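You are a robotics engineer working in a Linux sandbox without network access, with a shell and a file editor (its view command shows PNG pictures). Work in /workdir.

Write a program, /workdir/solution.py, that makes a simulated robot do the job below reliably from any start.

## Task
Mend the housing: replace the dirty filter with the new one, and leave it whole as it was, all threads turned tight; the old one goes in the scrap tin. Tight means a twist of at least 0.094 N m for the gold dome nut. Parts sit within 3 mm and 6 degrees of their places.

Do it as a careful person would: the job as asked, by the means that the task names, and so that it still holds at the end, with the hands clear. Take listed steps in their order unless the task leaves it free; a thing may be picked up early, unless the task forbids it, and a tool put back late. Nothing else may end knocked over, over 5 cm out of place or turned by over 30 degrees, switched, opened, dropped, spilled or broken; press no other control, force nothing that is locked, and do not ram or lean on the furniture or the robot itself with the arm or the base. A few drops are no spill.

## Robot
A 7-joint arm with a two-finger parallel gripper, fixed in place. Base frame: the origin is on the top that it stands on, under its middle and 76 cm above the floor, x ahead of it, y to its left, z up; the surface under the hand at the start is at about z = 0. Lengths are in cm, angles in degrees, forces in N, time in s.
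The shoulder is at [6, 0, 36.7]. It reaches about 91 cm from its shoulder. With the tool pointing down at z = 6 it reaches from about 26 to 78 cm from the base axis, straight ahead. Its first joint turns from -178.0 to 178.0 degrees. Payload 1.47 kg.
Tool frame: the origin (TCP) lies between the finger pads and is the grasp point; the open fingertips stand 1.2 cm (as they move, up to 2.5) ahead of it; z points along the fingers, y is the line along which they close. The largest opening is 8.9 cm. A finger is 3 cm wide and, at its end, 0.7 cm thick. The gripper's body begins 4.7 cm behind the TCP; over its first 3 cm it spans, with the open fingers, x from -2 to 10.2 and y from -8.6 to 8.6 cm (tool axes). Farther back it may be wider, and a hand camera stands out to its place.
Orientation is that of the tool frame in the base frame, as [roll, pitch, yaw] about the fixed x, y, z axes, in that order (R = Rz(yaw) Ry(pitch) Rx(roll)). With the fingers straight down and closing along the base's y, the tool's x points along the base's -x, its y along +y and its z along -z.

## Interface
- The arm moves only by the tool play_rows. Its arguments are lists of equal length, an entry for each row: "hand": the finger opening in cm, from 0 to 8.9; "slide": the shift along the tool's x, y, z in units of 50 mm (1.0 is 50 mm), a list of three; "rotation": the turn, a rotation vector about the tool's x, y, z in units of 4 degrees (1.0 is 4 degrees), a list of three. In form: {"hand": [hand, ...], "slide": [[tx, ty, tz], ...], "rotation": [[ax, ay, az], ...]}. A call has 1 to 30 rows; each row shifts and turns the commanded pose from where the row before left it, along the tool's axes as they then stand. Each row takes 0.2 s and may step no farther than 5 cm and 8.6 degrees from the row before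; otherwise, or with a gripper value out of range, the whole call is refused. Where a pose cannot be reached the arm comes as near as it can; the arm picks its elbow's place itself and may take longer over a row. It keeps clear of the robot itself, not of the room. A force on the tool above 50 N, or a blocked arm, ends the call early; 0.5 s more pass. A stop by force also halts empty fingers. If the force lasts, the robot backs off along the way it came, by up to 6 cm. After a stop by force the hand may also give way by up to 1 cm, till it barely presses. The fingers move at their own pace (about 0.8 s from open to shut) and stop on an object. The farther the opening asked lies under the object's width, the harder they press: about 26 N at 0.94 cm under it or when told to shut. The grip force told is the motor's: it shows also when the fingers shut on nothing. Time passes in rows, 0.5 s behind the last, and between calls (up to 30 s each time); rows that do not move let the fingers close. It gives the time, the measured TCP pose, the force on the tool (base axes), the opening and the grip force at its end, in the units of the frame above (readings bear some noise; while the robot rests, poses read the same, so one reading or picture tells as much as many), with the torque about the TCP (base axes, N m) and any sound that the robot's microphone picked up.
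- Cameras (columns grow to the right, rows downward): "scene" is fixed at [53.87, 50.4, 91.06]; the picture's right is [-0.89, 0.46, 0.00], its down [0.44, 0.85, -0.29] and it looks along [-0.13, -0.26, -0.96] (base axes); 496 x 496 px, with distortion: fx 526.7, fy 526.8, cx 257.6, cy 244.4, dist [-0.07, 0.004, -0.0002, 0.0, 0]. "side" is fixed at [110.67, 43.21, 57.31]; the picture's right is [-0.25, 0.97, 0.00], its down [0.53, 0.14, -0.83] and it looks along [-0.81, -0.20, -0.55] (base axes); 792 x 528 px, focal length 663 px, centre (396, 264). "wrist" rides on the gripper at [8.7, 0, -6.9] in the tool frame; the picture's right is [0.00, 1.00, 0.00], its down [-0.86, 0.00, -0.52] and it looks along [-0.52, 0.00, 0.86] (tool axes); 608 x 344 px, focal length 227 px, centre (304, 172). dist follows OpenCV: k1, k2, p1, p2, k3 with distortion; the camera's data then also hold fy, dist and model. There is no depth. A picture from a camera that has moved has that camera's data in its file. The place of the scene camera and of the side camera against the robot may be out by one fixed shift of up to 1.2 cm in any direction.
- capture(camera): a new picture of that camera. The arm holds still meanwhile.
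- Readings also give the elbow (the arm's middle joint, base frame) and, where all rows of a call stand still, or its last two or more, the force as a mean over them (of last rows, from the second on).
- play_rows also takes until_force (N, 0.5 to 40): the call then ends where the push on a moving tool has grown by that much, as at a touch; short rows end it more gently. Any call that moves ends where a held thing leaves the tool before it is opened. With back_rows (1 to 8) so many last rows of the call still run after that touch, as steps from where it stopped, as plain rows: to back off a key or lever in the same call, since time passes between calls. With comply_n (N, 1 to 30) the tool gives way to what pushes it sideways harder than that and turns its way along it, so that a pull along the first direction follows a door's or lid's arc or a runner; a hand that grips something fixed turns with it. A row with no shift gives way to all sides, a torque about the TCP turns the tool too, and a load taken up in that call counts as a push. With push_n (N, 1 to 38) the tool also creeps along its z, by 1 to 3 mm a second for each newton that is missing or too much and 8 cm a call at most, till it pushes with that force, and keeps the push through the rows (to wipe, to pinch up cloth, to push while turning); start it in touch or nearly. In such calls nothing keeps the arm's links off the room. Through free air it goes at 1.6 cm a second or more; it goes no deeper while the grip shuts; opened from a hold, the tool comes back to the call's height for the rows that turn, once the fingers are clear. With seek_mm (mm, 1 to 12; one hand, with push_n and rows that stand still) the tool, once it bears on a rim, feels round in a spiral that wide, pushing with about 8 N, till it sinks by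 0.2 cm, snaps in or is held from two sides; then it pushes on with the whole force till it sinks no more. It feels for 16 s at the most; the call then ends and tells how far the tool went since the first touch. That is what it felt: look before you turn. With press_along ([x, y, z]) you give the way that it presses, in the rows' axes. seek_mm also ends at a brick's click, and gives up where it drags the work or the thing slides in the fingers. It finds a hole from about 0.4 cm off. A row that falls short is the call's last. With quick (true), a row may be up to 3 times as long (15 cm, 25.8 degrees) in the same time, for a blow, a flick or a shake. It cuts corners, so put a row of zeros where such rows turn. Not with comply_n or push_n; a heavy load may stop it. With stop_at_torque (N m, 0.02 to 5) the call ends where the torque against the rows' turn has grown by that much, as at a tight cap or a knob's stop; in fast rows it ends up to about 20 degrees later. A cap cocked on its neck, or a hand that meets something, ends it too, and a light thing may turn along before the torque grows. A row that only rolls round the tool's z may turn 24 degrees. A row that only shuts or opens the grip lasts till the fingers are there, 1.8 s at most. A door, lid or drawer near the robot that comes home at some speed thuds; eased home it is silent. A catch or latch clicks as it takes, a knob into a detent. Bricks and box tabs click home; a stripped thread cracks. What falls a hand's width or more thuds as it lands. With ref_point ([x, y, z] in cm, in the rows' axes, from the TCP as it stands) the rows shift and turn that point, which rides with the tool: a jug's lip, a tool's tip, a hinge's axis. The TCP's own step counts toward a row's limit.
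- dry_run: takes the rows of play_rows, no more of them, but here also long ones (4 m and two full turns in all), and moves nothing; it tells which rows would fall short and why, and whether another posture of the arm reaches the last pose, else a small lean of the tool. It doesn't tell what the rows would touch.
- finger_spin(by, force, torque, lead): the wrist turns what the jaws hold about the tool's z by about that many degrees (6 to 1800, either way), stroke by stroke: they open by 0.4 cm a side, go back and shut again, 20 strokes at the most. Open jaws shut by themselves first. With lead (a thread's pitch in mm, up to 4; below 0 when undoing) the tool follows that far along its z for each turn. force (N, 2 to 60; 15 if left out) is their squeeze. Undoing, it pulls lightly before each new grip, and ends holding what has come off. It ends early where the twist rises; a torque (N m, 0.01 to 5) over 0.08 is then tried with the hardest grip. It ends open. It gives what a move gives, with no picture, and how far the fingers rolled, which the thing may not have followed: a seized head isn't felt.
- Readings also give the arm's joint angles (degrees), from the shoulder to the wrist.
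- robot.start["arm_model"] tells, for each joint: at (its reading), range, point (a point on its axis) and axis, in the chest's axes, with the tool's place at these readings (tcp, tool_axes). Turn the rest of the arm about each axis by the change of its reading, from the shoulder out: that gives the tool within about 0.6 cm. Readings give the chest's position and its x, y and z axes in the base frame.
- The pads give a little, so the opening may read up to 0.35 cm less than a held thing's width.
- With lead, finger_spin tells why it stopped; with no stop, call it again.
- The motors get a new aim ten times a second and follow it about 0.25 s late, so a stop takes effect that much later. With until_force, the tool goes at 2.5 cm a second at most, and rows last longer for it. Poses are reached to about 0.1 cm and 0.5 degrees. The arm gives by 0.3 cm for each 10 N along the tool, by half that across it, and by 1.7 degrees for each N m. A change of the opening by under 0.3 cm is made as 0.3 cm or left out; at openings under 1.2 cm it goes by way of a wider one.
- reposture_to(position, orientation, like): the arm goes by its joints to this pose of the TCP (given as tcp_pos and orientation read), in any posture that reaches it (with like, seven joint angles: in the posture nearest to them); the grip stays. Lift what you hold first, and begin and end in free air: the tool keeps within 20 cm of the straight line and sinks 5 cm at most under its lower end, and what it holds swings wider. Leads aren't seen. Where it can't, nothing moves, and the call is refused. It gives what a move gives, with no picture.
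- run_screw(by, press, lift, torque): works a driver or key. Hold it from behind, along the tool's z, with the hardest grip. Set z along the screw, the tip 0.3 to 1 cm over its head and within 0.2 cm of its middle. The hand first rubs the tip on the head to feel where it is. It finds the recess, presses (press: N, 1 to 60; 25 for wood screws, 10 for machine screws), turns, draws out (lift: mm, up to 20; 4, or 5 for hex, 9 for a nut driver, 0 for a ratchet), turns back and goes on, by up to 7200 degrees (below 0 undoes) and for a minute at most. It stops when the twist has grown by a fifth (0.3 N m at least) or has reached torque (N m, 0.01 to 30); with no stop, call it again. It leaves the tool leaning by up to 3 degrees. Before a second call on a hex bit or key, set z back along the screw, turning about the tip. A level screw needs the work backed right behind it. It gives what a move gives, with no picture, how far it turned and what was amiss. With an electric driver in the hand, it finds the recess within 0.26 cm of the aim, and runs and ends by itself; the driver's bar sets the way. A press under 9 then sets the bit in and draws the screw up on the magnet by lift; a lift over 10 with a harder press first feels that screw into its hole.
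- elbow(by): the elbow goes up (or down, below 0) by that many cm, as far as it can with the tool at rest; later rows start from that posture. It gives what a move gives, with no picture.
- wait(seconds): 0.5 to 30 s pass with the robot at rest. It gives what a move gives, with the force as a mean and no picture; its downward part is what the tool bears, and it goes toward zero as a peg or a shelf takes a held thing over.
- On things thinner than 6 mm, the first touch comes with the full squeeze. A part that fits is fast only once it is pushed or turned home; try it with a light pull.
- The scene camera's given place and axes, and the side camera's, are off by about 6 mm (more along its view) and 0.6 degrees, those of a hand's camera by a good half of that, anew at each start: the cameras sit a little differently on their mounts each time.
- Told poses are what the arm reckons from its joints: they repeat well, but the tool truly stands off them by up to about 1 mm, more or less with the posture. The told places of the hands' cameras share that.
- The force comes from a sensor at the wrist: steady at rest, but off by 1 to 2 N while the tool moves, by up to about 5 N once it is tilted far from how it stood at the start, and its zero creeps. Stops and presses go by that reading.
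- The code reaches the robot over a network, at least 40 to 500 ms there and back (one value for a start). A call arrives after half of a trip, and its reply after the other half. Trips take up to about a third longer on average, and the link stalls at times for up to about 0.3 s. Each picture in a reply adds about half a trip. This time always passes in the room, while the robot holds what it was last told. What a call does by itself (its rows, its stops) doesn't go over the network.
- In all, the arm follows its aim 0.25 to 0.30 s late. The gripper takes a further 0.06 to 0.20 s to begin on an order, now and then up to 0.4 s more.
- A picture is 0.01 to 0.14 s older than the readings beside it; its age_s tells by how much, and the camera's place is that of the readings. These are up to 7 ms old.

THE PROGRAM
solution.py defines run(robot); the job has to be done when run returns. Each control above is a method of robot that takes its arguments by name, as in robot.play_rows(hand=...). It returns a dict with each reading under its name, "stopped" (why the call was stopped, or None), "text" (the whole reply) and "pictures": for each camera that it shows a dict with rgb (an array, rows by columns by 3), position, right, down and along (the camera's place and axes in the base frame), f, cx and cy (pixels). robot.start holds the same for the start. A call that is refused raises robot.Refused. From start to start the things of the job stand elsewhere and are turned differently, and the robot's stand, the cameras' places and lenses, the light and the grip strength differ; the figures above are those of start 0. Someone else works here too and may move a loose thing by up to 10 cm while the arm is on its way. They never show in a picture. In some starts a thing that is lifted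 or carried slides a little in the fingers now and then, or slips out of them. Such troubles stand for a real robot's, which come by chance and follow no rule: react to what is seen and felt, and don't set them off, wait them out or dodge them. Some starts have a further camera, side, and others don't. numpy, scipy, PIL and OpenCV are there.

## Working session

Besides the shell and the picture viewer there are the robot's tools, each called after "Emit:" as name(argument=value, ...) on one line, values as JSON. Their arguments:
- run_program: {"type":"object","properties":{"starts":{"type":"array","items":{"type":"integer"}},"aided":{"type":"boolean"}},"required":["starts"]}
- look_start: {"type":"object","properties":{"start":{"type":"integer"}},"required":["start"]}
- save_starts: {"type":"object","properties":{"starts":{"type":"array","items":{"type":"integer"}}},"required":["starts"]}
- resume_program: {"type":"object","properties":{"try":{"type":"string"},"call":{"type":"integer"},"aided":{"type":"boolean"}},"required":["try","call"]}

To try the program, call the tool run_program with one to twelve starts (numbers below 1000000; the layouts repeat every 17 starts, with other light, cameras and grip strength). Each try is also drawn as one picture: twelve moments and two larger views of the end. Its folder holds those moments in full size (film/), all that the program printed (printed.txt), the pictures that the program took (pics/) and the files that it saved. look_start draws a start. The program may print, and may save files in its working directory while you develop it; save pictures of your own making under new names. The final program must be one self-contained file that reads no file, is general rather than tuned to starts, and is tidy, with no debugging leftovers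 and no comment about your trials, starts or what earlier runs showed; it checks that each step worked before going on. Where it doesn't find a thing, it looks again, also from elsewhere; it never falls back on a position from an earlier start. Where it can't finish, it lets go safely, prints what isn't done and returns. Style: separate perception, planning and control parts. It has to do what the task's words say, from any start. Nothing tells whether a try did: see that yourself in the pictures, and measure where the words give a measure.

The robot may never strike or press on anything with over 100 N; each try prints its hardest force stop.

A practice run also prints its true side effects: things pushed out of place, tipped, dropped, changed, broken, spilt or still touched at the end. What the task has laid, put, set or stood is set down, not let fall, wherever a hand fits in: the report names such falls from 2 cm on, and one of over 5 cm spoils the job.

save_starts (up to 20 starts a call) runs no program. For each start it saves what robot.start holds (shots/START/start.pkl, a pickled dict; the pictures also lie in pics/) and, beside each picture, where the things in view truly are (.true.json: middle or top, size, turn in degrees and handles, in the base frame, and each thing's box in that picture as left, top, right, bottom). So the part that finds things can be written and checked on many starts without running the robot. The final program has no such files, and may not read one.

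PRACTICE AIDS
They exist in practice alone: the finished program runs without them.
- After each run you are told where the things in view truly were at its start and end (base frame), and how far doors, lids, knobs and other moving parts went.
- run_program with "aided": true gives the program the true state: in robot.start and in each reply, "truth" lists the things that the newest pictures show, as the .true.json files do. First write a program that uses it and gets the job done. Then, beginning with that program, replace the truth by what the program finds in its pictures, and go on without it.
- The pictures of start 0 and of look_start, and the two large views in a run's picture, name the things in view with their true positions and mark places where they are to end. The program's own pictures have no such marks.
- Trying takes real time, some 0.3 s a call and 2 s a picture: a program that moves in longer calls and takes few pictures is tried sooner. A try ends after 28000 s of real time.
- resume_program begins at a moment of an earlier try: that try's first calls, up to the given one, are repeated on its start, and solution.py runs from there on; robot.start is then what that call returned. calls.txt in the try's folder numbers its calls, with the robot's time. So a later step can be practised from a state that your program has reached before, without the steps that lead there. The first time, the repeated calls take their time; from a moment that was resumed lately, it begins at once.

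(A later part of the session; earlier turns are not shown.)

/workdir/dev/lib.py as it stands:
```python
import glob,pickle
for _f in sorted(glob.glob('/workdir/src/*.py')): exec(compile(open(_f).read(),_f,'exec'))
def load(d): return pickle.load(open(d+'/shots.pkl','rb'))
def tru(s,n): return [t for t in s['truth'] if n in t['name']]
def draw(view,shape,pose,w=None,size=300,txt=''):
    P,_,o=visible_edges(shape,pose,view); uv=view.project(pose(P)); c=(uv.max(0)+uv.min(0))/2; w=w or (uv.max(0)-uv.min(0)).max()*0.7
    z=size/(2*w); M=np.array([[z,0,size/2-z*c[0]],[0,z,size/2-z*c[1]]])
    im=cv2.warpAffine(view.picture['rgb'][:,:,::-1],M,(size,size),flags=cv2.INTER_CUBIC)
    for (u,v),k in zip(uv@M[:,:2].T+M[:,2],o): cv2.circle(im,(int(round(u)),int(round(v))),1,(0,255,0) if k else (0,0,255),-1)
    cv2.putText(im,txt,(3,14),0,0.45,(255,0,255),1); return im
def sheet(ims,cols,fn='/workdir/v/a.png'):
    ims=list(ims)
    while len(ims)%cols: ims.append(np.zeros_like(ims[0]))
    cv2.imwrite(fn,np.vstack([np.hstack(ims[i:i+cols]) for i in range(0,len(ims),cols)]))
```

```bash
cd /workdir && cat src/3_arm.py; sed -n 1,250p src/4_job.py
```

```text
# ======================================================================================
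# Control: the arm
# ======================================================================================

class Lost(Exception):
    """A part is not in the hand or where it was expected; the step can be begun again."""


class Arm:
    """Moves the tool and keeps track of its commanded pose, `aim`."""

    def __init__(self, robot):
        self.robot = robot
        self.reading = robot.start
        self.opening = min(8.9, robot.start["width"])
        self.load = None            # the shape between the fingers
        self.aim = self.tool

    # ---- Readings

    @property
    def tool(self):
        return Pose(np.array(self.reading["tcp_pos"], float), turn("xyz", self.reading["orientation"]))

    @property
    def width(self):
        return self.reading["width"]

    @property
    def push(self):
        """The upward force on the tool."""
        return self.reading["wrist_force"][2]

    @property
    def heading(self):
        """The hand's heading, counted the way that the last joint is wound."""
        wound = bearing(self.aim.p) - self.reading["joint angles"][6]
        return wound + wrap(heading_of(self.aim.R) - wound)

    @property
    def twist(self):
        """The torque against a clockwise turn."""
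        return self.reading["ft_torque"][2]

    def lasting_twist(self):
        """The mean of that torque now and after a short rest."""
        now = self.twist
        self.reading = self.robot.wait(seconds=0.5)
        return (now + self.twist) / 2

    # ---- Moves

    @staticmethod
    def arguments(rows):
        hand, slide, rotation = (np.array(column, float) for column in zip(*rows))
        return {"hand": hand.tolist(), "slide": (slide / 5).tolist(), "rotation": (rotation / 4).tolist()}

    def rows_through(self, poses):
        steps = [a.inverse() @ b for a, b in zip([self.aim] + poses, poses)]
        return [(self.opening, step.p, Rotation.from_matrix(step.R).as_rotvec(degrees=True)) for step in steps]

    def reaches(self, *stations):
        """Whether the arm could go through these poses in turn; nothing moves."""
        poses, start, heading = [], self.aim, self.heading
        for end in stations:
            poses += poses_along(start, heading, [end.p], end.R, 15, 40)
            start, heading = end, wound_heading(end)
        return "fall short" not in self.robot.dry_run(**self.arguments(self.rows_through(poses)[:30]))["text"]

    def play(self, rows, **stops):
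        """Play (opening, slide, rotation) rows; True if they were not played to the end."""
        for first in range(0, len(rows), 30):
            self.reading = self.robot.play_rows(**self.arguments(rows[first:first + 30]), **stops)
            if self.reading["stopped"] or "out of reach" in self.reading["text"]:
                return True
        return False

    def follow(self, points, R, step=3.0, touch=None, retries=2):
        """Go along a line of points while turning to R; True if `touch` stopped the move."""
        start, end = self.aim, Pose(np.array(points[-1], float), R)
        rows = self.rows_through(poses_along(start, self.heading, points, R, step, 4.0 if self.load else 7.5))
        stopped = self.play(rows, **({"until_force": touch} if touch else {}))
        reason = self.reading["stopped"] or ""
        touched = touch is not None and "force" in reason
        if touched:
            along = (end.p - start.p) / (np.linalg.norm(end.p - start.p) + 1e-9)
            self.aim = Pose(start.p + along * ((self.tool.p - start.p) @ along), R)
        elif stopped or np.linalg.norm(self.tool.p - end.p) > 1.0:
            self.aim = self.tool
            self.check_load()
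            if retries == 0 or (reason and "robot's body" not in reason):
                raise Lost(f"the arm fell short ({reason or 'out of reach'})")
            passed = np.linalg.norm(np.vstack([start.p, points])[:-1] - self.aim.p, axis=1).argmin()
            return self.follow(points[passed:], R, step, touch, retries - 1)
        else:
            self.aim = end
        self.check_load()
        return touched

    def move(self, pose, step=3.0, touch=None):
        return self.follow([pose.p], pose.R, step, touch)

    def move_z(self, z, step=3.0, touch=None):
        return self.move(Pose(at_height(self.aim.p, z), self.aim.R), step, touch)

    def rise(self, z, step=3.0):
        if z > self.aim.p[2] + 0.1:
            self.move(within_reach(Pose(at_height(self.aim.p, z), self.aim.R)), step)

    def travel(self, pose):
        """Go up to the pose's height if need be, across, and down to it."""
        self.rise(pose.p[2])
        self.move(within_reach(Pose(at_height(pose.p, self.aim.p[2]), pose.R)))
        if np.linalg.norm(self.aim.p - pose.p) > 0.1:
            self.move(pose)

    def approach(self, pose, step=1.0, leeway=0.0):
        """Go to a pose close to things; a touch is in order only within `leeway` of it."""
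        if self.move(pose, step, touch=5) and np.linalg.norm(self.aim.p - pose.p) >= leeway:
            raise Lost("the hand met something")

    def settle(self, pose, step=3.0):
        """Go to a pose in free air and correct what the arm misses it by."""
        self.move(pose, step)
        for _ in range(2):
            miss = self.tool.p - pose.p
            turned = np.degrees(Rotation.from_matrix(pose.R.T @ self.tool.R).magnitude())
            if np.linalg.norm(miss) < 0.11 and turned < 0.8:
                return
            self.aim = Pose(self.aim.p + 0.6 * miss, self.tool.R if turned > 0.8 else pose.R)
            self.follow([pose.p + 0.4 * UP, pose.p], pose.R, 0.4)

    def roll(self, angle, step=24.0, about=np.zeros(3), **stops):
        """Turn anticlockwise, seen from above, about a point of the tool; True if it was stopped."""
        count = int(np.ceil(abs(angle) / step - 1e-6))
        if count == 0:
            return False
        slide = about - turn("z", -angle / count) @ about
        stopped = self.play([(self.opening, slide, (0, 0, -angle / count))] * count, **stops)
        R = turn("z", -angle)
        self.aim = self.tool if stopped else self.aim @ Pose(about - R @ about, R)
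        self.check_load()
        return stopped

    def feel_in(self):
        """Feel round, pressing lightly, till the held part that bears on a rim sinks in."""
        self.play([(self.opening, (0, 0, 0), (0, 0, 0))] * 2, push_n=8, seek_mm=3.5)
        self.aim = self.tool
        self.check_load()

    def wipe(self, way):
        """Go sideways, pressing down lightly."""
        self.play([(self.opening, way @ self.aim.R / 12, (0, 0, 0))] * 12, push_n=2.5)
        self.aim = self.tool

    # ---- Fingers

    def set_fingers(self, opening):
        self.opening, self.load = opening, None
        self.play([(opening, (0, 0, 0), (0, 0, 0))] * 2)

    def grip(self, shape):
        """Close the fingers hard on a part."""
        self.set_fingers(max(0.0, shape.width - 1.3))
        if not -0.35 < self.width - shape.width < 0.35:
            raise Lost(f"the fingers did not close on the {shape.name}")
        self.load = shape

    def check_load(self):
        if self.load and (self.width < self.load.width - 0.5 or self.reading["grasp_force"] < 3):
            shape, self.load = self.load, None
            raise Lost(f"the {shape.name} slipped out of the fingers")

    # ---- Posture

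    @property
    def wrist_is_flipped(self):
        return abs(self.reading["joint angles"][4]) > 100

    def square_up(self):
        """Bring the arm back into one upright plane if its elbow has strayed from it."""
        angles, aim = self.reading["joint angles"], self.aim
        middle = bearing(aim.p) - self.heading
        if abs(angles[2]) < 50 and abs(angles[6] - middle) < 20 and not self.wrist_is_flipped:
            return
        model, chest = self.robot.start["arm_model"], np.array(self.reading["chest position"])

        def misses(angles):
            tool = Pose(np.array(model["tcp"], float), np.array(model["tool_axes"], float).T)
            for axis, point, angle, told in reversed(list(zip(model["axis"], model["point"], angles, model["at"]))):
                R = Rotation.from_rotvec(np.array(axis) * (angle - told), degrees=True).as_matrix()
                tool = Pose(point - R @ point, R) @ tool
            return np.r_[tool.p + chest - aim.p, 0.1 * angles[2],
                         20 * Rotation.from_matrix(tool.R.T @ aim.R).as_rotvec()]

        like = least_squares(misses, [bearing(aim.p), 0, 0, 140, 0, 35, middle]).x
        try:
            self.reading = self.robot.reposture_to(
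                position=aim.p.tolist(), like=like.tolist(),
                orientation=Rotation.from_matrix(aim.R).as_euler("xyz", degrees=True).tolist())
        except self.robot.Refused:
            return      # the arm can work on as it stands
        self.aim = self.tool


# ======================================================================================
# Control: looking round
# ======================================================================================

OVERVIEW_Z = 36.0
GOOD_SUPPORT = 0.42        # edge support at which a search ends
SURE_SUPPORT = 0.33        # the least at which a part is taken as seen
FAINT_SUPPORT = 0.2        # the same for the grey cap over the grey cover
CLEAR_Z = 11.0             # in the cover's frame: empty fingers pass over everything

# (x, y, z in the cover's frame, heading, pitch) of the views that calibrate the hand camera.
BENCH_VIEW = (-1, 2, 23, 90, 0)
CALIBRATION_VIEWS = [BENCH_VIEW, (4, 2, 12.5, 90, 20), (4, 4, 12.5, 90, -18),
                     (4, 0, 12.5, 0, -18), (2, 0, 10.5, 0, 0), (3, 0, 12.5, -90, 0)]


@dataclass
class Sighting:
    support: float
    pose: Pose
    mounted: bool


class Eyes:
    """Takes the hand camera where it is needed and keeps the workplace up to date."""

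    def __init__(self, robot, arm, place):
        self.robot, self.arm, self.place = robot, arm, place
        self.mount, self.gains = np.zeros(6), np.ones(3)

    def look(self):
        return View(self.robot.capture(camera="wrist")["pictures"]["wrist"], self.mount, self.gains)

    def station(self, x, y, z, heading, pitch):
        return self.place.cover @ Pose(np.array([x, y, z], float), hand_axes(heading, pitch))

    def look_at(self, point, heading, height):
        """A view from `height` over `point`, with the point a little ahead of the fingers."""
        tcp = point + turn("z", heading) @ [0.35 * height - 6.3, 0, height]
        tcp[2] = max(tcp[2], self.place.level(CLEAR_Z))
        if self.place.tin:
            tcp[2] = max(tcp[2], self.place.ground(tcp, 13) - 3)
        self.arm.travel(within_reach(Pose(tcp, hand_axes(heading))))
        return self.look()

    def survey(self):
        """Find the cover, calibrate the hand camera on it, and map the bench.

        Returns two views of the whole bench.
        """
        arm, place = self.arm, self.place
        for _ in range(3):
            views = [self.find_cover()]
            for station in CALIBRATION_VIEWS:
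                arm.move(self.station(*station))
                views.append(self.look())
            result = calibrate(views, place.cover)
            if result:
                break
        else:
            raise Trouble("the hand camera could not be calibrated")
        self.mount, place.cover = result
        self.gains = colour_gains(views[0], place.cover)
        self.feel_cap_top()
        views = [View(view.picture, self.mount, self.gains) for view in views[:2]]
        place.board = self.look_for("board", find_board, views)
        place.tin = self.look_for("scrap tin", find_tin, views)
        nearest = place.board.pose @ Pose(np.array([0, -place.board.half[1] - 2, 0]))
        place.leaflet = find_leaflet(views[1], place.board) or nearest
        place.mat = Slab(place.cover @ Pose(MAT_MIDDLE), MAT_HALF)
        return views

    def find_cover(self):
        """Find the cover in the fixed cameras, or else by looking round; returns a view from above."""
        arm, bench = self.arm, np.array([45.0, 0.0, -BENCH_Z])
        shots = self.robot.capture(camera="scene") if self.place.cover else self.robot.start
        hints = [search_cover(View(picture), bench, 50) for picture in shots["pictures"].values()]
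        stations = [(pose([6, 2, 0]), pose.yaw + 90)
                    for score, pose in sorted(hints, key=lambda hint: -hint[0]) if score > 0.3]
        stations += [(np.array([45.0, y, 0]), heading) for heading in (0, 90) for y in (0, 25, -25)]
        for point, heading in stations:
            arm.travel(Pose(at_height(point, OVERVIEW_Z), hand_axes(heading)))
            arm.square_up()
            view = self.look()
            score, cover = search_cover(view, at_height(point, bench[2]), 30)
            if score > 0.5:
                self.place.cover = cover
                if apart(cover([6, 2, 0]), point) < 6:
                    return view
                arm.travel(self.station(6, 2, OVERVIEW_Z - cover.p[2], 90, 0))
                return self.look()
        raise Trouble("the housing is nowhere to be seen")

    def feel_cap_top(self):
        """Touch the cap with shut fingers, which settles all heights."""
        arm, place = self.arm, self.place
        over = self.station(0, 0, CAP_TOP_Z + 5, 90, 0)
        expected = place.level(CAP_TOP_Z) + 2.47
        arm.travel(over)
        arm.set_fingers(0.0)
        arm.move_z(expected + 0.6)
        if not arm.move_z(expected - 0.7, step=0.1, touch=3):
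            raise Trouble("the cap is not where the pictures show it")
        error = 0.8 * (arm.tool.p[2] - expected)
        place.cover.p[2] += error
        self.mount[:3] -= error * np.array([0, -0.52, 0.86])      # the tool's z in the camera's axes
        arm.move(over)
        arm.set_fingers(8.9)

    def update_cover(self):
        """Follow the cover, which lies loose, in a new view; returns the view."""
        view = self.look()
        cover = track_cover(view, self.place.cover, 1.0)
        if cover is None:
            raise Lost("the cover is not where it was")
        self.place.cover = cover
        return view

    def look_for(self, name, finder, views):
        """What the finder makes out in one of the views, or else from other places."""
        cover = self.place.cover
        others = (self.look_at(cover([x, 2, 0]), cover.yaw + heading, 32)
                  for x, heading in ((4, 90), (22, 90), (22, 0), (-12, 90)))
        for view in chain(views, others):
            if found := finder(view, cover):
                return found
        raise Trouble(f"the {name} is not to be seen")

    def check_bench(self):
        """See from above that everything is still where it was, and find what is not."""
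        place = self.place
        self.arm.travel(self.station(*BENCH_VIEW))
        self.arm.square_up()
        view = self.look()
        cover = track_cover(view, place.cover, 1.0)
        if cover is None:
            score, cover = search_cover(view, place.cover.p, 25)
            cover = track_cover(view, cover, 0.6) if score > 0.4 else None
        if cover is None:
            raise Trouble("the cover is no longer to be seen")
        place.cover = cover
        tin = self.look_for("scrap tin", find_tin, [view])
        if apart(tin.pose.p, place.tin.pose.p) > 1.5:
            place.tin = tin
        place.leaflet = find_leaflet(view, place.board) or place.leaflet
        loose = [part for part in place.parts if not part.mounted]
        if all(part.pose for part in loose):        # a part that has fallen is to be found first
            for part in loose:
                try:
                    self.see(part.shape, part.pose, view)
                except Lost:
                    if not place.is_covered(part):
                        self.find(part, part.pose.p)

    def see(self, shape, pose, view):
        """The exact pose of a part that rests about at `pose`."""
        twist = 8 if pose.tilt > 10 else {"nut": 15, "cap": 4}.get(shape.name, 0)
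        support, pose = fit_part(shape, [view], pose, (0.3, 0.3, 0), (0, 0, twist))
        if support < (FAINT_SUPPORT if shape is CAP and apart(pose.p, self.place.cover.p) < 9 else SURE_SUPPORT):
            raise Lost(f"the {shape.name} is not where it was")
        return pose

    def find(self, part, near):
        """Search for a part, first close to `near`, then all over the bench and from elsewhere."""
        place, yaw = self.place, self.place.cover.yaw
        part.mounted, part.pose = False, None
        self.arm.rise(place.level(CLEAR_Z))
        self.arm.set_fingers(8.9)
        if self.search_closely(part, near):
            return
        for x, headings in ((4, (90, 0)), (-14, (45, -45)), (22, (135, 45))):
            centre = place.cover([x, 0, 0])
            views = [self.look_at(centre, yaw + heading, 31) for heading in headings]
            glimpse = self.identify(part, views, centre, 32)
            if glimpse and self.search_closely(part, glimpse.pose.p):
                return
        raise Trouble(f"the {part.shape.name} is nowhere to be seen")

    def search_closely(self, part, point):
        """Look at a place from more and more sides till the part shows well; True if it shows at all."""
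        place, sightings = self.place, []
        point = at_height(point, place.cover.p[2])
        view = cache(lambda heading: self.look_at(point, place.cover.yaw + heading, 15))
        for headings in ((90, 0), (0, -90), (90, 0, -90), (-90, -45), (90, 140)):
            if sighting := self.identify(part, list(map(view, headings)), point, 13):
                sightings.append(sighting)
                if sighting.support > GOOD_SUPPORT:
                    break
        if sightings:
            best = max(sightings, key=lambda sighting: sighting.support)
            part.pose, part.mounted = best.pose, best.mounted
            part.rise = float(np.clip(best.pose.p[2] - place.seat(part).p[2], 0, NUT_TRAVEL)) * (part.shape is NUT)
        return bool(sightings)

    def identify(self, part, views, centre, half):
        """Where the views show a part whose place is not known, as a sighting; or None."""
        place, shape, seat = self.place, part.shape, self.place.seat(part)
        alike = [place.pose_of(other)(other.shape.corners) for other in place.parts
                 if other.shape.colour == shape.colour and place.pose_of(other)]
        views = [view.without(alike) for view in views]
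        inside = next((p for p in place.parts if p.mounted and p.shape.period == 0), None)
        at_housing = all(view.shows(seat.p, 25) for view in views)
        in_bore = at_housing and shape.period == 0 and inside is None
        bore_covered = (at_housing and shape is CAP and inside
                        and not filter_in_bore(inside.shape, views[0], place.seat(inside)))
        guesses = [guess for view in views for guess in search_resting(shape, view, centre, half, place.ground)]
        if len(views) > 2 and shape is not NUT:
            guesses += search_leaning(shape, views, centre, half, place.ground)
        if in_bore:
            guesses += other_ways(shape, seat.shifted(1.5 * UP), 0)
        elif at_housing and shape is NUT:
            guesses += [seat.shifted(rise * UP) for rise in (0, NUT_TRAVEL)]
        elif bore_covered:
            guesses += [Pose(seat.p + up * UP, seat.R @ turn("y", lean))
                        for up, lean in ((0, 0), (1.2, 0), (2.4, 0), (1.2, 15), (1.2, -15))]

        def is_likely(pose):        # not a picture on the leaflet, a part that is known, or a piece of the cover
            corners = pose(shape.corners)
            return (place.leaflet.inverse()(pose.p)[1] > -1.5
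                    and all(apart(pose.p, other.mean(0)) > 1.1 for other in alike)
                    and (shape is not CAP or np.mean(place.ground(corners, -0.3) > corners[:, 2] + 0.3) < 0.15))

        support, pose = locate_part(shape, views, guesses, place.ground, is_likely)
        off_seat = np.inf if pose is None else apart(pose.p, seat.p)
        seated = off_seat < 0.4 and abs(pose.R[2, 2]) > 0.95
        if in_bore and (support < GOOD_SUPPORT or (seated and pose.p[2] < seat.p[2] + 0.6)):
            if all(filter_in_bore(shape, view, seat) for view in views):
                return Sighting(1.0, seat, True)
        least = SURE_SUPPORT - 0.07 * (shape is CAP and len(views) > 2)
        if support < (FAINT_SUPPORT if bore_covered and off_seat < 3 else least):
            return None
        home = shape is NUT or (shape is CAP and pose.tilt < 5 and pose.p[2] < seat.p[2] + 0.25)
        return Sighting(support, pose, seated and home)

    def see_held(self, shape, held, view):
        """The pose in the tool frame of the part between the fingers, last known as `held`."""
        tool = self.arm.tool
        support, pose = fit_part(shape, [view], tool @ held, (0.2, 0, 0), (0, 0, 4 * (shape is CAP)), tool.R)
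        seen = tool.inverse() @ pose
        if support < shape.held_support or abs(seen.p[0] - held.p[0]) > (0.2 if shape is NUT else 0.6):
            raise Lost(f"the {shape.name} has shifted in the fingers")
        return seen


# ======================================================================================
# Control: the job
# ======================================================================================

TIGHT = 0.094
```

```bash
cd /workdir && sed -n 251,661p src/4_job.py
```

```text
AMPLE = 0.13               # a twist that leaves room for the sensor's noise
FIRM = 0.17                # the twist at which the turning ends
ATTEMPTS = 14
CARRY_STEP = 0.9           # cm in a row, with a part in the fingers


class Job:
    def __init__(self, robot):
        self.nuts = [new_part(NUT, NUT_SEAT_Z, x) for x in STUDS]
        self.cap = new_part(CAP, CAP_SEAT_Z)
        self.old = new_part(OLD_FILTER, BORE_FLOOR_Z)
        self.new = new_part(NEW_FILTER, BORE_FLOOR_Z, mounted=False)
        self.place = Workplace([*self.nuts, self.cap, self.old, self.new])
        self.arm = Arm(robot)
        self.eyes = Eyes(robot, self.arm, self.place)
        self.held = None           # the pose of the part between the fingers, in the tool frame

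    def steps(self):
        first, second = self.nuts
        return [("find the housing, the tin and the new filter", self.survey),
                ("take off the first nut", lambda: self.remove(first)),
                ("take off the second nut", lambda: self.remove(second)),
                ("take off the cap", lambda: self.remove(self.cap)),
                ("put the dirty filter in the tin", self.discard),
                ("put in the new filter", lambda: self.fit(self.new)),
                ("put on the cap", lambda: self.fit(self.cap)),
                ("screw on the second nut", lambda: self.fasten(second)),
                ("screw on the first nut", lambda: self.fasten(first)),
                ("see that the housing is whole and tight", self.inspect)]

    # ---- The steps, each with what has to hold after it

    def survey(self):
        views, cover = self.eyes.survey(), self.place.cover
        glimpse = self.eyes.identify(self.new, views, cover([-4, 0, 0]), 30)
        self.eyes.find(self.new, glimpse.pose.p if glimpse else cover([-13, 0, 0]))

    def remove(self, part):
        self.transfer(part, self.park, lambda: not part.mounted and apart(part.pose.p, self.place.cover.p) > 7.5)

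    def discard(self):
        old, place = self.old, self.place
        self.transfer(old, self.scrap, lambda: not old.mounted and place.tin.inset(old.pose.p) > 1.5
                      and old.pose.p[2] < place.level(TIN_FLOOR_Z) + 3)

    def fit(self, part):
        self.transfer(part, self.insert, lambda: part.mounted)

    def fasten(self, nut):
        self.transfer(nut, self.screw_on, lambda: nut.mounted and nut.twist > 0)

    def inspect(self):
        place, eyes = self.place, self.eyes
        eyes.check_bench()
        self.discard()
        view = eyes.look_at(place.cover.p, place.cover.yaw + 90, 15)
        for nut in self.nuts:
            if apart(eyes.see(NUT, place.seat(nut), view).p, place.seat(nut).p) > 0.4:
                raise Trouble("a nut is not down on the cap")
            if nut.twist < TIGHT:
                raise Trouble(f"the fingers could only give a nut {nut.twist:.3f} N m")

    def transfer(self, part, deliver, done):
        """Take a part and deliver it; if it is lost on the way, find it and begin again."""
        lost = False
        for _ in range(ATTEMPTS):
            try:
                if lost:
                    self.recover(part)
                    lost = False
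                if done():
                    return
                self.eyes.check_bench()
                hold = self.choose_hold(part)
                if hold.drag is not None:
                    self.drag_out(part, hold)
                    continue
                self.take(part, hold)
                if hold.usual or part is self.old:
                    part.detours = 0
                    deliver(part)
                else:
                    self.rearrange(part)
                    part.detours += 1
            except Lost as reason:
                print(f"Beginning again, as {reason}.")
                lost = True
        if lost or not done():
            raise Trouble(f"the {part.shape.name} is not in its place after {ATTEMPTS} attempts")

    def rearrange(self, part):
        """Set the held part down in the open, upright if possible, and see how it comes to rest."""
        self.park(part)
        self.eyes.find(part, part.pose.p)

    def recover(self, part):
        """End with empty fingers, knowing where the part is."""
        arm, place = self.arm, self.place
        if arm.load and not part.mounted:
            with suppress(Lost):
                self.rearrange(part)
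                return
        near = arm.aim.p if place.pose_of(part) is None else place.pose_of(part).p
        part.pose = None
        self.withdraw()
        self.eyes.check_bench()
        if not part.mounted or part.shape is NUT:
            self.eyes.find(part, near)

    def back_off(self):
        """Set down whatever is held, where it is, and take the hand away."""
        arm = self.arm
        if arm.load:
            with suppress(Lost):
                arm.move_z(0.0, step=0.4, touch=3)
        with suppress(Lost):
            arm.set_fingers(min(8.9, arm.width + 1.6))
            arm.rise(25.0, step=1.5)

    # ---- Taking and putting

    def way_to(self, tool):
        """A pose high over things, and one 4 cm before the tool's pose."""
        before = tool @ Pose(-4 * UP)
        height = max(self.place.level(CLEAR_Z + 0.1 * (180 - before.tilt)), before.p[2] + 1)
        return Pose(at_height(before.p, height), before.R), before

    def choose_hold(self, part):
        for hold in islice(plan_holds(self.place, part), 60):
            if part.mounted or self.arm.reaches(*self.way_to(hold.tool), hold.tool):
                return hold
        raise Trouble(f"the {part.shape.name} lies out of reach")

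    def come_near(self, part, hold):
        over, before = self.way_to(hold.tool)
        self.arm.set_fingers(hold.shape.opening)
        self.arm.travel(over)
        if not part.mounted:
            part.tried.append((part.pose.p, hold.tool))
            self.arm.approach(before)

    def drag_out(self, part, hold):
        """Drag a part out of a corner, or the leaflet away from it, and see where it then lies."""
        self.come_near(part, hold)
        self.arm.settle(self.arm.aim)
        self.arm.approach(hold.tool.shifted(-0.5 * UP), step=0.4, leeway=1.4)
        self.arm.wipe(hold.drag)
        self.withdraw()
        self.eyes.find(part, part.pose.p)

    def take(self, part, hold):
        """Grip a part and lift it a little."""
        arm, place, eyes, shape = self.arm, self.place, self.eyes, part.shape
        if part.mounted and shape is NUT:
            return self.unscrew(part)
        self.come_near(part, hold)
        if part.mounted:
            eyes.update_cover()
        elif hold.usual:
            part.pose = eyes.see(shape, part.pose, eyes.look())
        pose = place.pose_of(part)
        if hold.usual:
            hold = max(usual_holds(shape, pose), key=lambda other: np.trace(other.tool.R.T @ arm.aim.R))
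        self.reach_round(hold.tool @ Pose((0 if hold.usual else 0.15) * UP))
        if hold.usual and shape is NUT:
            self.grip_flats()
        else:
            arm.grip(hold.shape)
        self.held = arm.tool.inverse() @ pose
        self.held.p[1] = (hold.tool.inverse() @ pose).p[1]      # the fingers centre what they pinch
        if hold.usual and shape is not CAP:
            self.held.R = hand_axes(0)
        part.mounted, part.pose = False, None
        arm.move_z(arm.aim.p[2] + 0.8, step=0.3)
        part.tried.clear()

    def reach_round(self, tool):
        self.arm.settle(tool @ Pose(-4 * UP))
        self.arm.approach(tool, step=0.5, leeway=0.5)

    def carry(self, part, tool):
        """Carry the held part, low and slowly and with the hand level, till it is over the tool's pose."""
        arm, place, held = self.arm, self.place, self.held
        route = plan_route(place, part, held, arm.aim.p, tool.p)
        arm.rise(max(route[0, 2], turning_height(place, part, held, arm.aim)), CARRY_STEP)
        if arm.aim.tilt < 174:
            arm.move(Pose(arm.aim.p, hand_axes(arm.heading)))
        route[-1, 2] = max(route[-1, 2], turning_height(place, part, held, tool) + 0.5)
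        end = Pose(route[-1], hand_axes(heading_of(tool.R)))
        arm.follow(route, leaned(end, end.p).R, CARRY_STEP)

    def set_down(self, tool):
        """Lower the held part till it bears; returns how far over the tool's pose that is."""
        arm = self.arm
        arm.settle(Pose(at_height(tool.p, arm.aim.p[2]), tool.R), CARRY_STEP)
        if not arm.move_z(tool.p[2] - 1.5, step=0.25, touch=3):
            raise Lost(f"the {arm.load.name} found nothing to rest on")
        return arm.tool.p[2] - tool.p[2]

    def withdraw(self, back=3.0):
        """Open the fingers a little, draw them back and up out of all things, and level the hand."""
        arm, clear = self.arm, self.place.level(CLEAR_Z)
        if arm.opening < arm.width - 0.3 or arm.load:
            arm.set_fingers(arm.load.opening if arm.load else min(8.9, arm.width + 1.3))
        if arm.aim.p[2] < clear and arm.aim.tilt < 174:
            for way in (-back * arm.aim.R[:, 2], 3 * UP):
                with suppress(Lost):        # the arm may not be able to go both ways
                    arm.move(arm.aim.shifted(way), step=1.0)
        elif arm.aim.p[2] < clear:
            arm.move_z(arm.aim.p[2] + 3, step=1.0)
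        arm.move(within_reach(Pose(at_height(arm.aim.p, max(arm.aim.p[2], clear)), hand_axes(arm.heading))))
        if arm.wrist_is_flipped:
            with suppress(Lost):
                arm.rise(OVERVIEW_Z)
            arm.square_up()

    def let_go(self, part):
        part.pose = self.arm.tool @ self.held
        self.withdraw(back=0.0)

    def choose_parking(self, part, reserved):
        arm = self.arm
        for tool in islice(plan_parking(self.place, part, arm.load, self.held, arm.aim.p, reserved), 100):
            level = Pose(tool.p + UP, hand_axes(heading_of(tool.R)))
            if arm.reaches(level, Pose(level.p, tool.R), tool):
                return tool
        raise Trouble(f"there is no room on the board for the {part.shape.name}")

    def park(self, part):
        """Set the held part down on the board, leaving room for the cap."""
        place, arm, reserved = self.place, self.arm, []
        if self.cap.mounted:
            spots = plan_parking(place, self.cap, CAP, Pose(CAP.hang * UP, hand_axes(0)), place.cover.p)
            reserved = [(point, 1.8) for spot in islice(spots, 1) for point in spot(ring(3.0, 0, 8))]
        for _ in range(3):
            tool = self.choose_parking(part, reserved)
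            self.carry(part, tool)
            if self.set_down(tool) < 1.0:
                break
            reserved.append((tool.p, 4.0))
            arm.rise(arm.aim.p[2] + 1.5, CARRY_STEP)
        self.let_go(part)
        part.pose = toppled(part.shape, part.pose, place.level(BOARD_Z))

    def scrap(self, part):
        place, eyes = self.place, self.eyes
        tool = plan_scrapping(place, part.shape, self.held)
        self.carry(part, tool.shifted(2.8 * UP))
        seen = find_tin(eyes.look(), place.cover, 2.0)      # its far side shows
        if seen is None or apart(*(tin.pose([tin.half[0], 0, 0]) for tin in (seen, place.tin))) > 1.8:
            raise Lost("the tin is not where it was")
        if self.set_down(tool) > 1.5:
            raise Lost("something is in the way over the tin")
        self.let_go(part)
        part.pose = resting(part.shape, part.pose, place.level(TIN_FLOOR_Z))
        part.pose = eyes.see(part.shape, part.pose, eyes.look())

    def line_up(self, part, rise):
        """Bring the held part over its seat and measure both; returns the seat."""
        place, shape = self.place, part.shape
        heading = place.cover.yaw + (90 if shape is NUT else 0)
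        self.carry(part, plan_insertion(shape, self.held, place.seat(part).shifted(rise * UP), heading))
        self.held = self.eyes.see_held(shape, self.held, self.eyes.update_cover())
        return place.seat(part)

    def insert(self, part):
        """Lower the new filter into the bore, or the cap over the studs."""
        arm, shape = self.arm, part.shape
        for _ in range(2):
            seat = self.line_up(part, 2.8)
            tool = plan_insertion(shape, self.held, seat, arm.heading)
            if self.set_down(tool) > 0.3:       # it may only have brushed a side
                arm.move_z(tool.p[2] - 1.0, step=0.25, touch=7)
            if arm.tool.p[2] > tool.p[2] + 0.5:
                arm.feel_in()
            if arm.tool.p[2] < tool.p[2] + 0.6:
                part.mounted = True
                self.withdraw()
                return
        raise Lost(f"the {shape.name} does not go home")

    # ---- The nuts

    def grip_flats(self):
        """Grip an upright nut; if it is met by its corners, grip it again half a side on."""
        arm = self.arm
        arm.grip(NUT)
        if arm.width > NUT.width + 0.15:
            arm.set_fingers(NUT.opening)
            arm.roll(-30 * np.sign(arm.heading - bearing(arm.aim.p)))
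            arm.grip(NUT)

    def held_by_thread(self, slack):
        """Pull lightly on the gripped nut. `slack` is the upward force with free fingers."""
        arm, z = self.arm, self.arm.aim.p[2]
        for lift in (0.27, 0.42, 0.57, 0.72):
            arm.move_z(z + lift)
            if slack - arm.push > 2.0:
                arm.move_z(z + 0.05)
                return True
        return False

    def stroke(self, way):
        """The whole sides of the nut by which the hand can turn that way (1 undoes)."""
        return 60 * round((bearing(self.arm.aim.p) + way * HALF_STROKE - self.arm.heading) / 60)

    def swing_back(self, nut, way):
        """Let go of the nut on its stud and turn the hand that way, ready for the next stroke."""
        arm = self.arm
        arm.set_fingers(NUT.opening)
        arm.roll(self.stroke(way))
        arm.move(Pose(self.place.pose_of(nut).p + NUT.hang * UP, hand_axes(arm.heading)))

    def unscrew(self, nut):
        """Turn a nut off its stud, stroke by stroke, and end holding it."""
        arm, place = self.arm, self.place
        arm.set_fingers(NUT.opening)
        arm.travel(self.eyes.station(max(nut.seat.p[0], -1.5), 0, CLEAR_Z, 0, 0))
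        view = self.eyes.update_cover()
        flats = self.eyes.see(NUT, place.pose_of(nut), view).yaw
        first = bearing(place.seat(nut).p) - HALF_STROKE
        self.reach_round(Pose(place.pose_of(nut).p + NUT.hang * UP, hand_axes(first + wrap(flats - first, 60))))
        for _ in range(20):
            slack = arm.push
            self.grip_flats()
            angle = self.stroke(1)
            arm.roll(angle)
            nut.rise = min(nut.rise + THREAD_PITCH * angle / 360, NUT_TRAVEL + 0.1)
            if not self.held_by_thread(slack):
                self.held = Pose(NUT.hang * UP, hand_axes(0))
                nut.mounted, nut.pose = False, None
                return
            self.swing_back(nut, -1)
        raise Trouble("the nut does not come off")

    def screw_on(self, nut):
        """Start the held nut on its stud, run it down and tighten it."""
        arm, twists = self.arm, []
        self.start_thread(nut)
        nut.mounted, nut.rise = True, NUT_TRAVEL
        for count in range(20):
            nut.rise = max(nut.rise - 0.16, 0.08)
            self.swing_back(nut, 1)
            if count % 4 == 0:
                idle = arm.lasting_twist()
            self.grip_flats()
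            if twist := self.run_down(idle):
                twists.append(twist)
                if twist > 1.1 * TIGHT or len(twists) == 3:
                    break
        if not twists:
            raise Trouble("the nut does not come to its seat")
        nut.rise, nut.twist = 0.0, max(twists)
        print(f"The nut is tightened with {nut.twist:.3f} N m.")
        arm.set_fingers(NUT.opening)
        arm.rise(self.place.level(CLEAR_Z))

    def start_thread(self, nut):
        arm = self.arm
        for _ in range(2):
            on_tip = self.line_up(nut, NUT_TRAVEL + 0.2).shifted(NUT_TRAVEL * UP)
            slack = arm.push
            if abs(self.set_down(plan_insertion(NUT, self.held, on_tip, bearing(on_tip.p) + HALF_STROKE))) < 0.6:
                arm.roll(-2 * HALF_STROKE, step=8, about=at_height(self.held.p, 0))
                if slack - arm.push > 2.5 or self.held_by_thread(slack):
                    return
        raise Lost("the nut does not catch the thread")

    def run_down(self, idle):
        """Turn the gripped nut on by a stroke; returns the twist if it has come tight, else 0."""
        arm = self.arm
        end = arm.heading + self.stroke(-1)
        while arm.heading > end + 1:
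            if arm.roll(end - arm.heading, step=12, stop_at_torque=0.05) and (twist := self.tighten(idle)):
                return twist
        return 0.0

    def tighten(self, idle):
        """Turn on in small steps till the twist is firm or the nut's corners begin to part the
        fingers; returns the highest twist that lasted, or 0 if the nut still runs freely."""
        arm, twists, best = self.arm, [0.0, 0.0], 0.0
        for count in range(30):
            arm.roll(-2 if twists[-1] > TIGHT else -4)
            twists.append(arm.lasting_twist() - idle)
            best = max(best, np.mean(twists[-3:]))
            if best > FIRM or arm.width > NUT.width + 0.095 or (count > 3 and best < 0.04):
                break
        if best < 0.06:
            return 0.0
        for _ in range(3):      # what the fingers cannot give steadily, they give in short tugs
            if best < AMPLE:
                tugs = []
                for _ in range(3):
                    arm.roll(7)
                    arm.roll(-7)
                    tugs.append(arm.lasting_twist() - idle)
                best = max(best, np.mean(tugs))
        return best


def run(robot):
    job = Job(robot)
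    steps = job.steps()
    for index, (_, step) in enumerate(steps):
        try:
            step()
        except (Trouble, Lost, robot.Refused) as reason:
            job.back_off()
            print(f"Stopped, as {reason}. Not done: " + "; ".join(name for name, _ in steps[index:]) + ".")
            return
    print("Done: the new filter is in, the nuts are tight and the dirty filter is in the tin.")
```

```bash
cd /workdir && cat dev/t35.py; cat dev/hx.py; cat dev/wrap.py; cat dev/unused.py
```

```text
exec(open('/workdir/dev/hx.py').read())
import time
C=[('033_start1',16,'cap',3),('033_start4',16,'cap',3),('033_start1',16,'cap',2),('033_start4',16,'cap',2)]+[(d,k,n,2) for d,k,n in CASES]
for d,k,n,c in C:
    job,S,V=rebuild('runs/'+d,k); pl=job.place; part=pick(job,n); t=part.truth; part.mounted=False; part.pose=None
    if n=='old': job.new.mounted=False
    t0=time.time(); s=job.eyes.identify(part,[V(k+i) for i in range(c)],at_height(S[k]['tcp']['tcp_pos'],2.7),13)
    print(d,k,n,t['centre'],t['tilt'],'->',s and (round(s.support,2),round(float(np.linalg.norm(s.pose.p-t['centre'])),1),round(s.pose.tilt),s.mounted),f'{time.time()-t0:.0f}s')
# offline harness: a Job whose workplace is rebuilt from a logged picture
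exec(open('/workdir/dev/lib.py').read())
import re
class _Rb:
    start=dict(width=8.9,tcp_pos=[40,0,30],orientation=[180,0,180]); Refused=Exception
def rebuild(d,k,S=None):
    S=S or load(d); job=Job(_Rb()); pl=job.place; m=S[-1]['mount']
    L=open(d+'/log.txt').read(); pre=L[:L.index(f' PIC {k} ')]
    cs=re.findall(r'cover \(array\(\[(.*?)\]\), (\S+)\)',L); c0=Pose(np.array(cs[0][0].split(','),float),turn('z',float(cs[0][1])))
    c=(re.findall(r'cover \(array\(\[(.*?)\]\), (\S+)\)',pre) or cs)[-1]; pl.cover=Pose(np.array(c[0].split(','),float),turn('z',float(c[1])))
    g=colour_gains(View(S[0]['pictures']['wrist'],m),c0); job.eyes.mount,job.eyes.gains=m,g
    V=[View(s['pictures']['wrist'],m,g) for s in S[:2]]
    pl.board=find_board(V[0],c0) or find_board(V[1],c0); pl.tin=find_tin(V[0],c0) or find_tin(V[1],c0); pl.leaflet=find_leaflet(V[1],pl.board); pl.mat=Slab(c0@Pose(MAT_MIDDLE),MAT_HALF)
    T={}
    for s in S[:k+2]:
        for n in ('nut','cap','new filter','dirty filter'):
            t=[t for t in tru(s,n)]
            if len(t)==(2 if n=='nut' else 1): T[n]=t
    for part,t in [(job.cap,T['cap'][0]),(job.new,T['new filter'][0]),(job.old,T.get('dirty filter',[None])[0])]+list(zip(job.nuts,sorted(T['nut'],key=lambda t:t['centre'][0]))):
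        part.truth=t
        if t is None: continue
        p=np.array(t['centre'],float); part.mounted=np.linalg.norm(p-pl.seat(part).p)<0.5 and t['tilt']<5; part.pose=None if part.mounted else Pose(p,turn('z',t['yaw']))
    if job.nuts[1].truth['centre'][2]<7 and job.nuts[0].truth['centre'][2]>7 and not job.nuts[0].mounted:
        a,b=job.nuts; a.pose,b.pose,a.truth,b.truth=b.pose,None,b.truth,a.truth; b.mounted=True
    return job,S,lambda i:View(S[i]['pictures']['wrist'],m,g)
CASES=[('026_start%d'%r,k,n) for r,k,n in [(138,32,'cap'),(149,19,'cap'),(141,30,'new'),(141,19,'cap'),(141,35,'cap'),(120,16,'cap'),(137,48,'cap'),(144,33,'cap'),(147,23,'new'),(147,18,'old'),(137,21,'old'),(137,30,'new'),(143,12,'nut'),(140,12,'nut'),(115,14,'nut'),(149,14,'nut'),(144,12,'nut'),(141,14,'nut'),(137,14,'nut'),(149,37,'new'),(138,27,'new')]]
def pick(job,n): return {'cap':job.cap,'new':job.new,'old':job.old}.get(n) or min((p for p in job.nuts if not p.mounted),key=lambda p:-p.truth['tilt']-1/apart(p.pose.p,job.place.cover.p))


# ---- development logger ----
import pickle as _pk, inspect as _in, traceback as _tb
_LOG = open('log.txt', 'w'); _SH = []
def _say(*a): print(*a, file=_LOG, flush=True)
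def _who(): return '>'.join(f.function for f in _in.stack(0)[2:9][::-1] if f.function not in ('<lambda>', 'run', '_run0', 'play', '<module>', 'g','call','_run_code','_run_module_as_main'))[-44:]
class _R:
    def __init__(s, r): s.r = r; s.start = r.start; s.Refused = r.Refused; s.n = 0; s.last = r.start
    def __getattr__(s, k):
        def call(**kw):
            rep = getattr(s.r, k)(**kw); s.n += 1
            if k == 'dry_run': _say(s.n, 'dry', rep['text'][:90])
            elif k == 'capture' and kw['camera'] != 'wrist': pass
            elif k == 'capture':
                rep['tcp'] = s.last; rep['tag'] = _who(); rep['mount'] = _JOB[0].eyes.mount.copy(); _SH.append(rep)
                _say(s.n, 'PIC', len(_SH) - 1, _who(), ' ; '.join(f"{t['name'].split()[-1] if 'filter' not in t['name'][-6:] else t['name'][:3]} {t['centre']} y{t['yaw']:.0f} t{t['tilt']}" for t in rep.get('truth') or [] if any(n in t['name'] for n in ('nut', 'cap', 'new', 'dirty', 'side cover'))))
            else:
                s.last = rep
                ex = ' | '.join(l for l in rep['text'].split('\n') if l.split(':')[0] not in ('t','tcp_pos','orientation','wrist_force','ft_torque','width','grasp_force','joint angles','elbow','chest position','chest axes','mean force') and 'joints allow' not in l)
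                _say(s.n, k[:4], _who(), rep['t'], rep['tcp_pos'], rep['orientation'], 'F', rep['wrist_force'], 'T', rep['ft_torque'][2], 'w', rep['width'], f"g{rep['grasp_force']:.0f}", 'J', [round(j) for j in rep['joint angles']], ex[:200])
            return rep
        return call
_JOB = []
_init0 = Job.__init__
def _init(s, r): _init0(s, r); _JOB.append(s)
Job.__init__ = _init
_fit0 = fit_part
def fit_part(shape, views, guess, *a, **k):
    r = _fit0(shape, views, guess, *a, **k); _say('   fit', shape.name, len(views), round(r[0], 2), r[1].p.round(2), 'y', round(r[1].yaw, 1), 't', round(r[1].tilt, 1), 'from', guess.p.round(2)); return r
_tc0 = track_cover
def track_cover(*a, **k):
    r = _tc0(*a, **k); _say('   cover', r and (r.p.round(2), round(r.yaw, 2))); return r
_run0 = run
def run(robot):
    try: _run0(_R(robot))
    except Exception: print(_tb.format_exc())
    _pk.dump(_SH, open('shots.pkl', 'wb')); j = _JOB[0]; _say('mount', j.eyes.mount.round(3))
import ast,sys,builtins,collections
src=''.join(open(f).read() for f in sorted(__import__('glob').glob('/workdir/src/*.py')))
t=ast.parse(src); loads=collections.Counter(); stores=set()
for n in ast.walk(t):
    if isinstance(n,ast.Name): (loads.update([n.id]) if isinstance(n.ctx,ast.Load) else stores.add(n.id))
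    elif isinstance(n,ast.Attribute): (loads.update([n.attr]) if isinstance(n.ctx,ast.Load) else stores.add(n.attr))
    elif isinstance(n,(ast.FunctionDef,ast.ClassDef)): stores.add(n.name)
    elif isinstance(n,ast.arg): stores.add(n.arg)
    elif isinstance(n,ast.alias): stores.add((n.asname or n.name).split('.')[0])
    elif isinstance(n,ast.ExceptHandler) and n.name: stores.add(n.name)
print('unused',[s for s in stores if not loads[s] and not s.startswith('__')])
print('undefined',{n.id for n in ast.walk(t) if isinstance(n,ast.Name) and n.id not in stores and not hasattr(builtins,n.id)})
print('long',[i+1 for i,l in enumerate(src.split('\n')) if len(l)>112])
```

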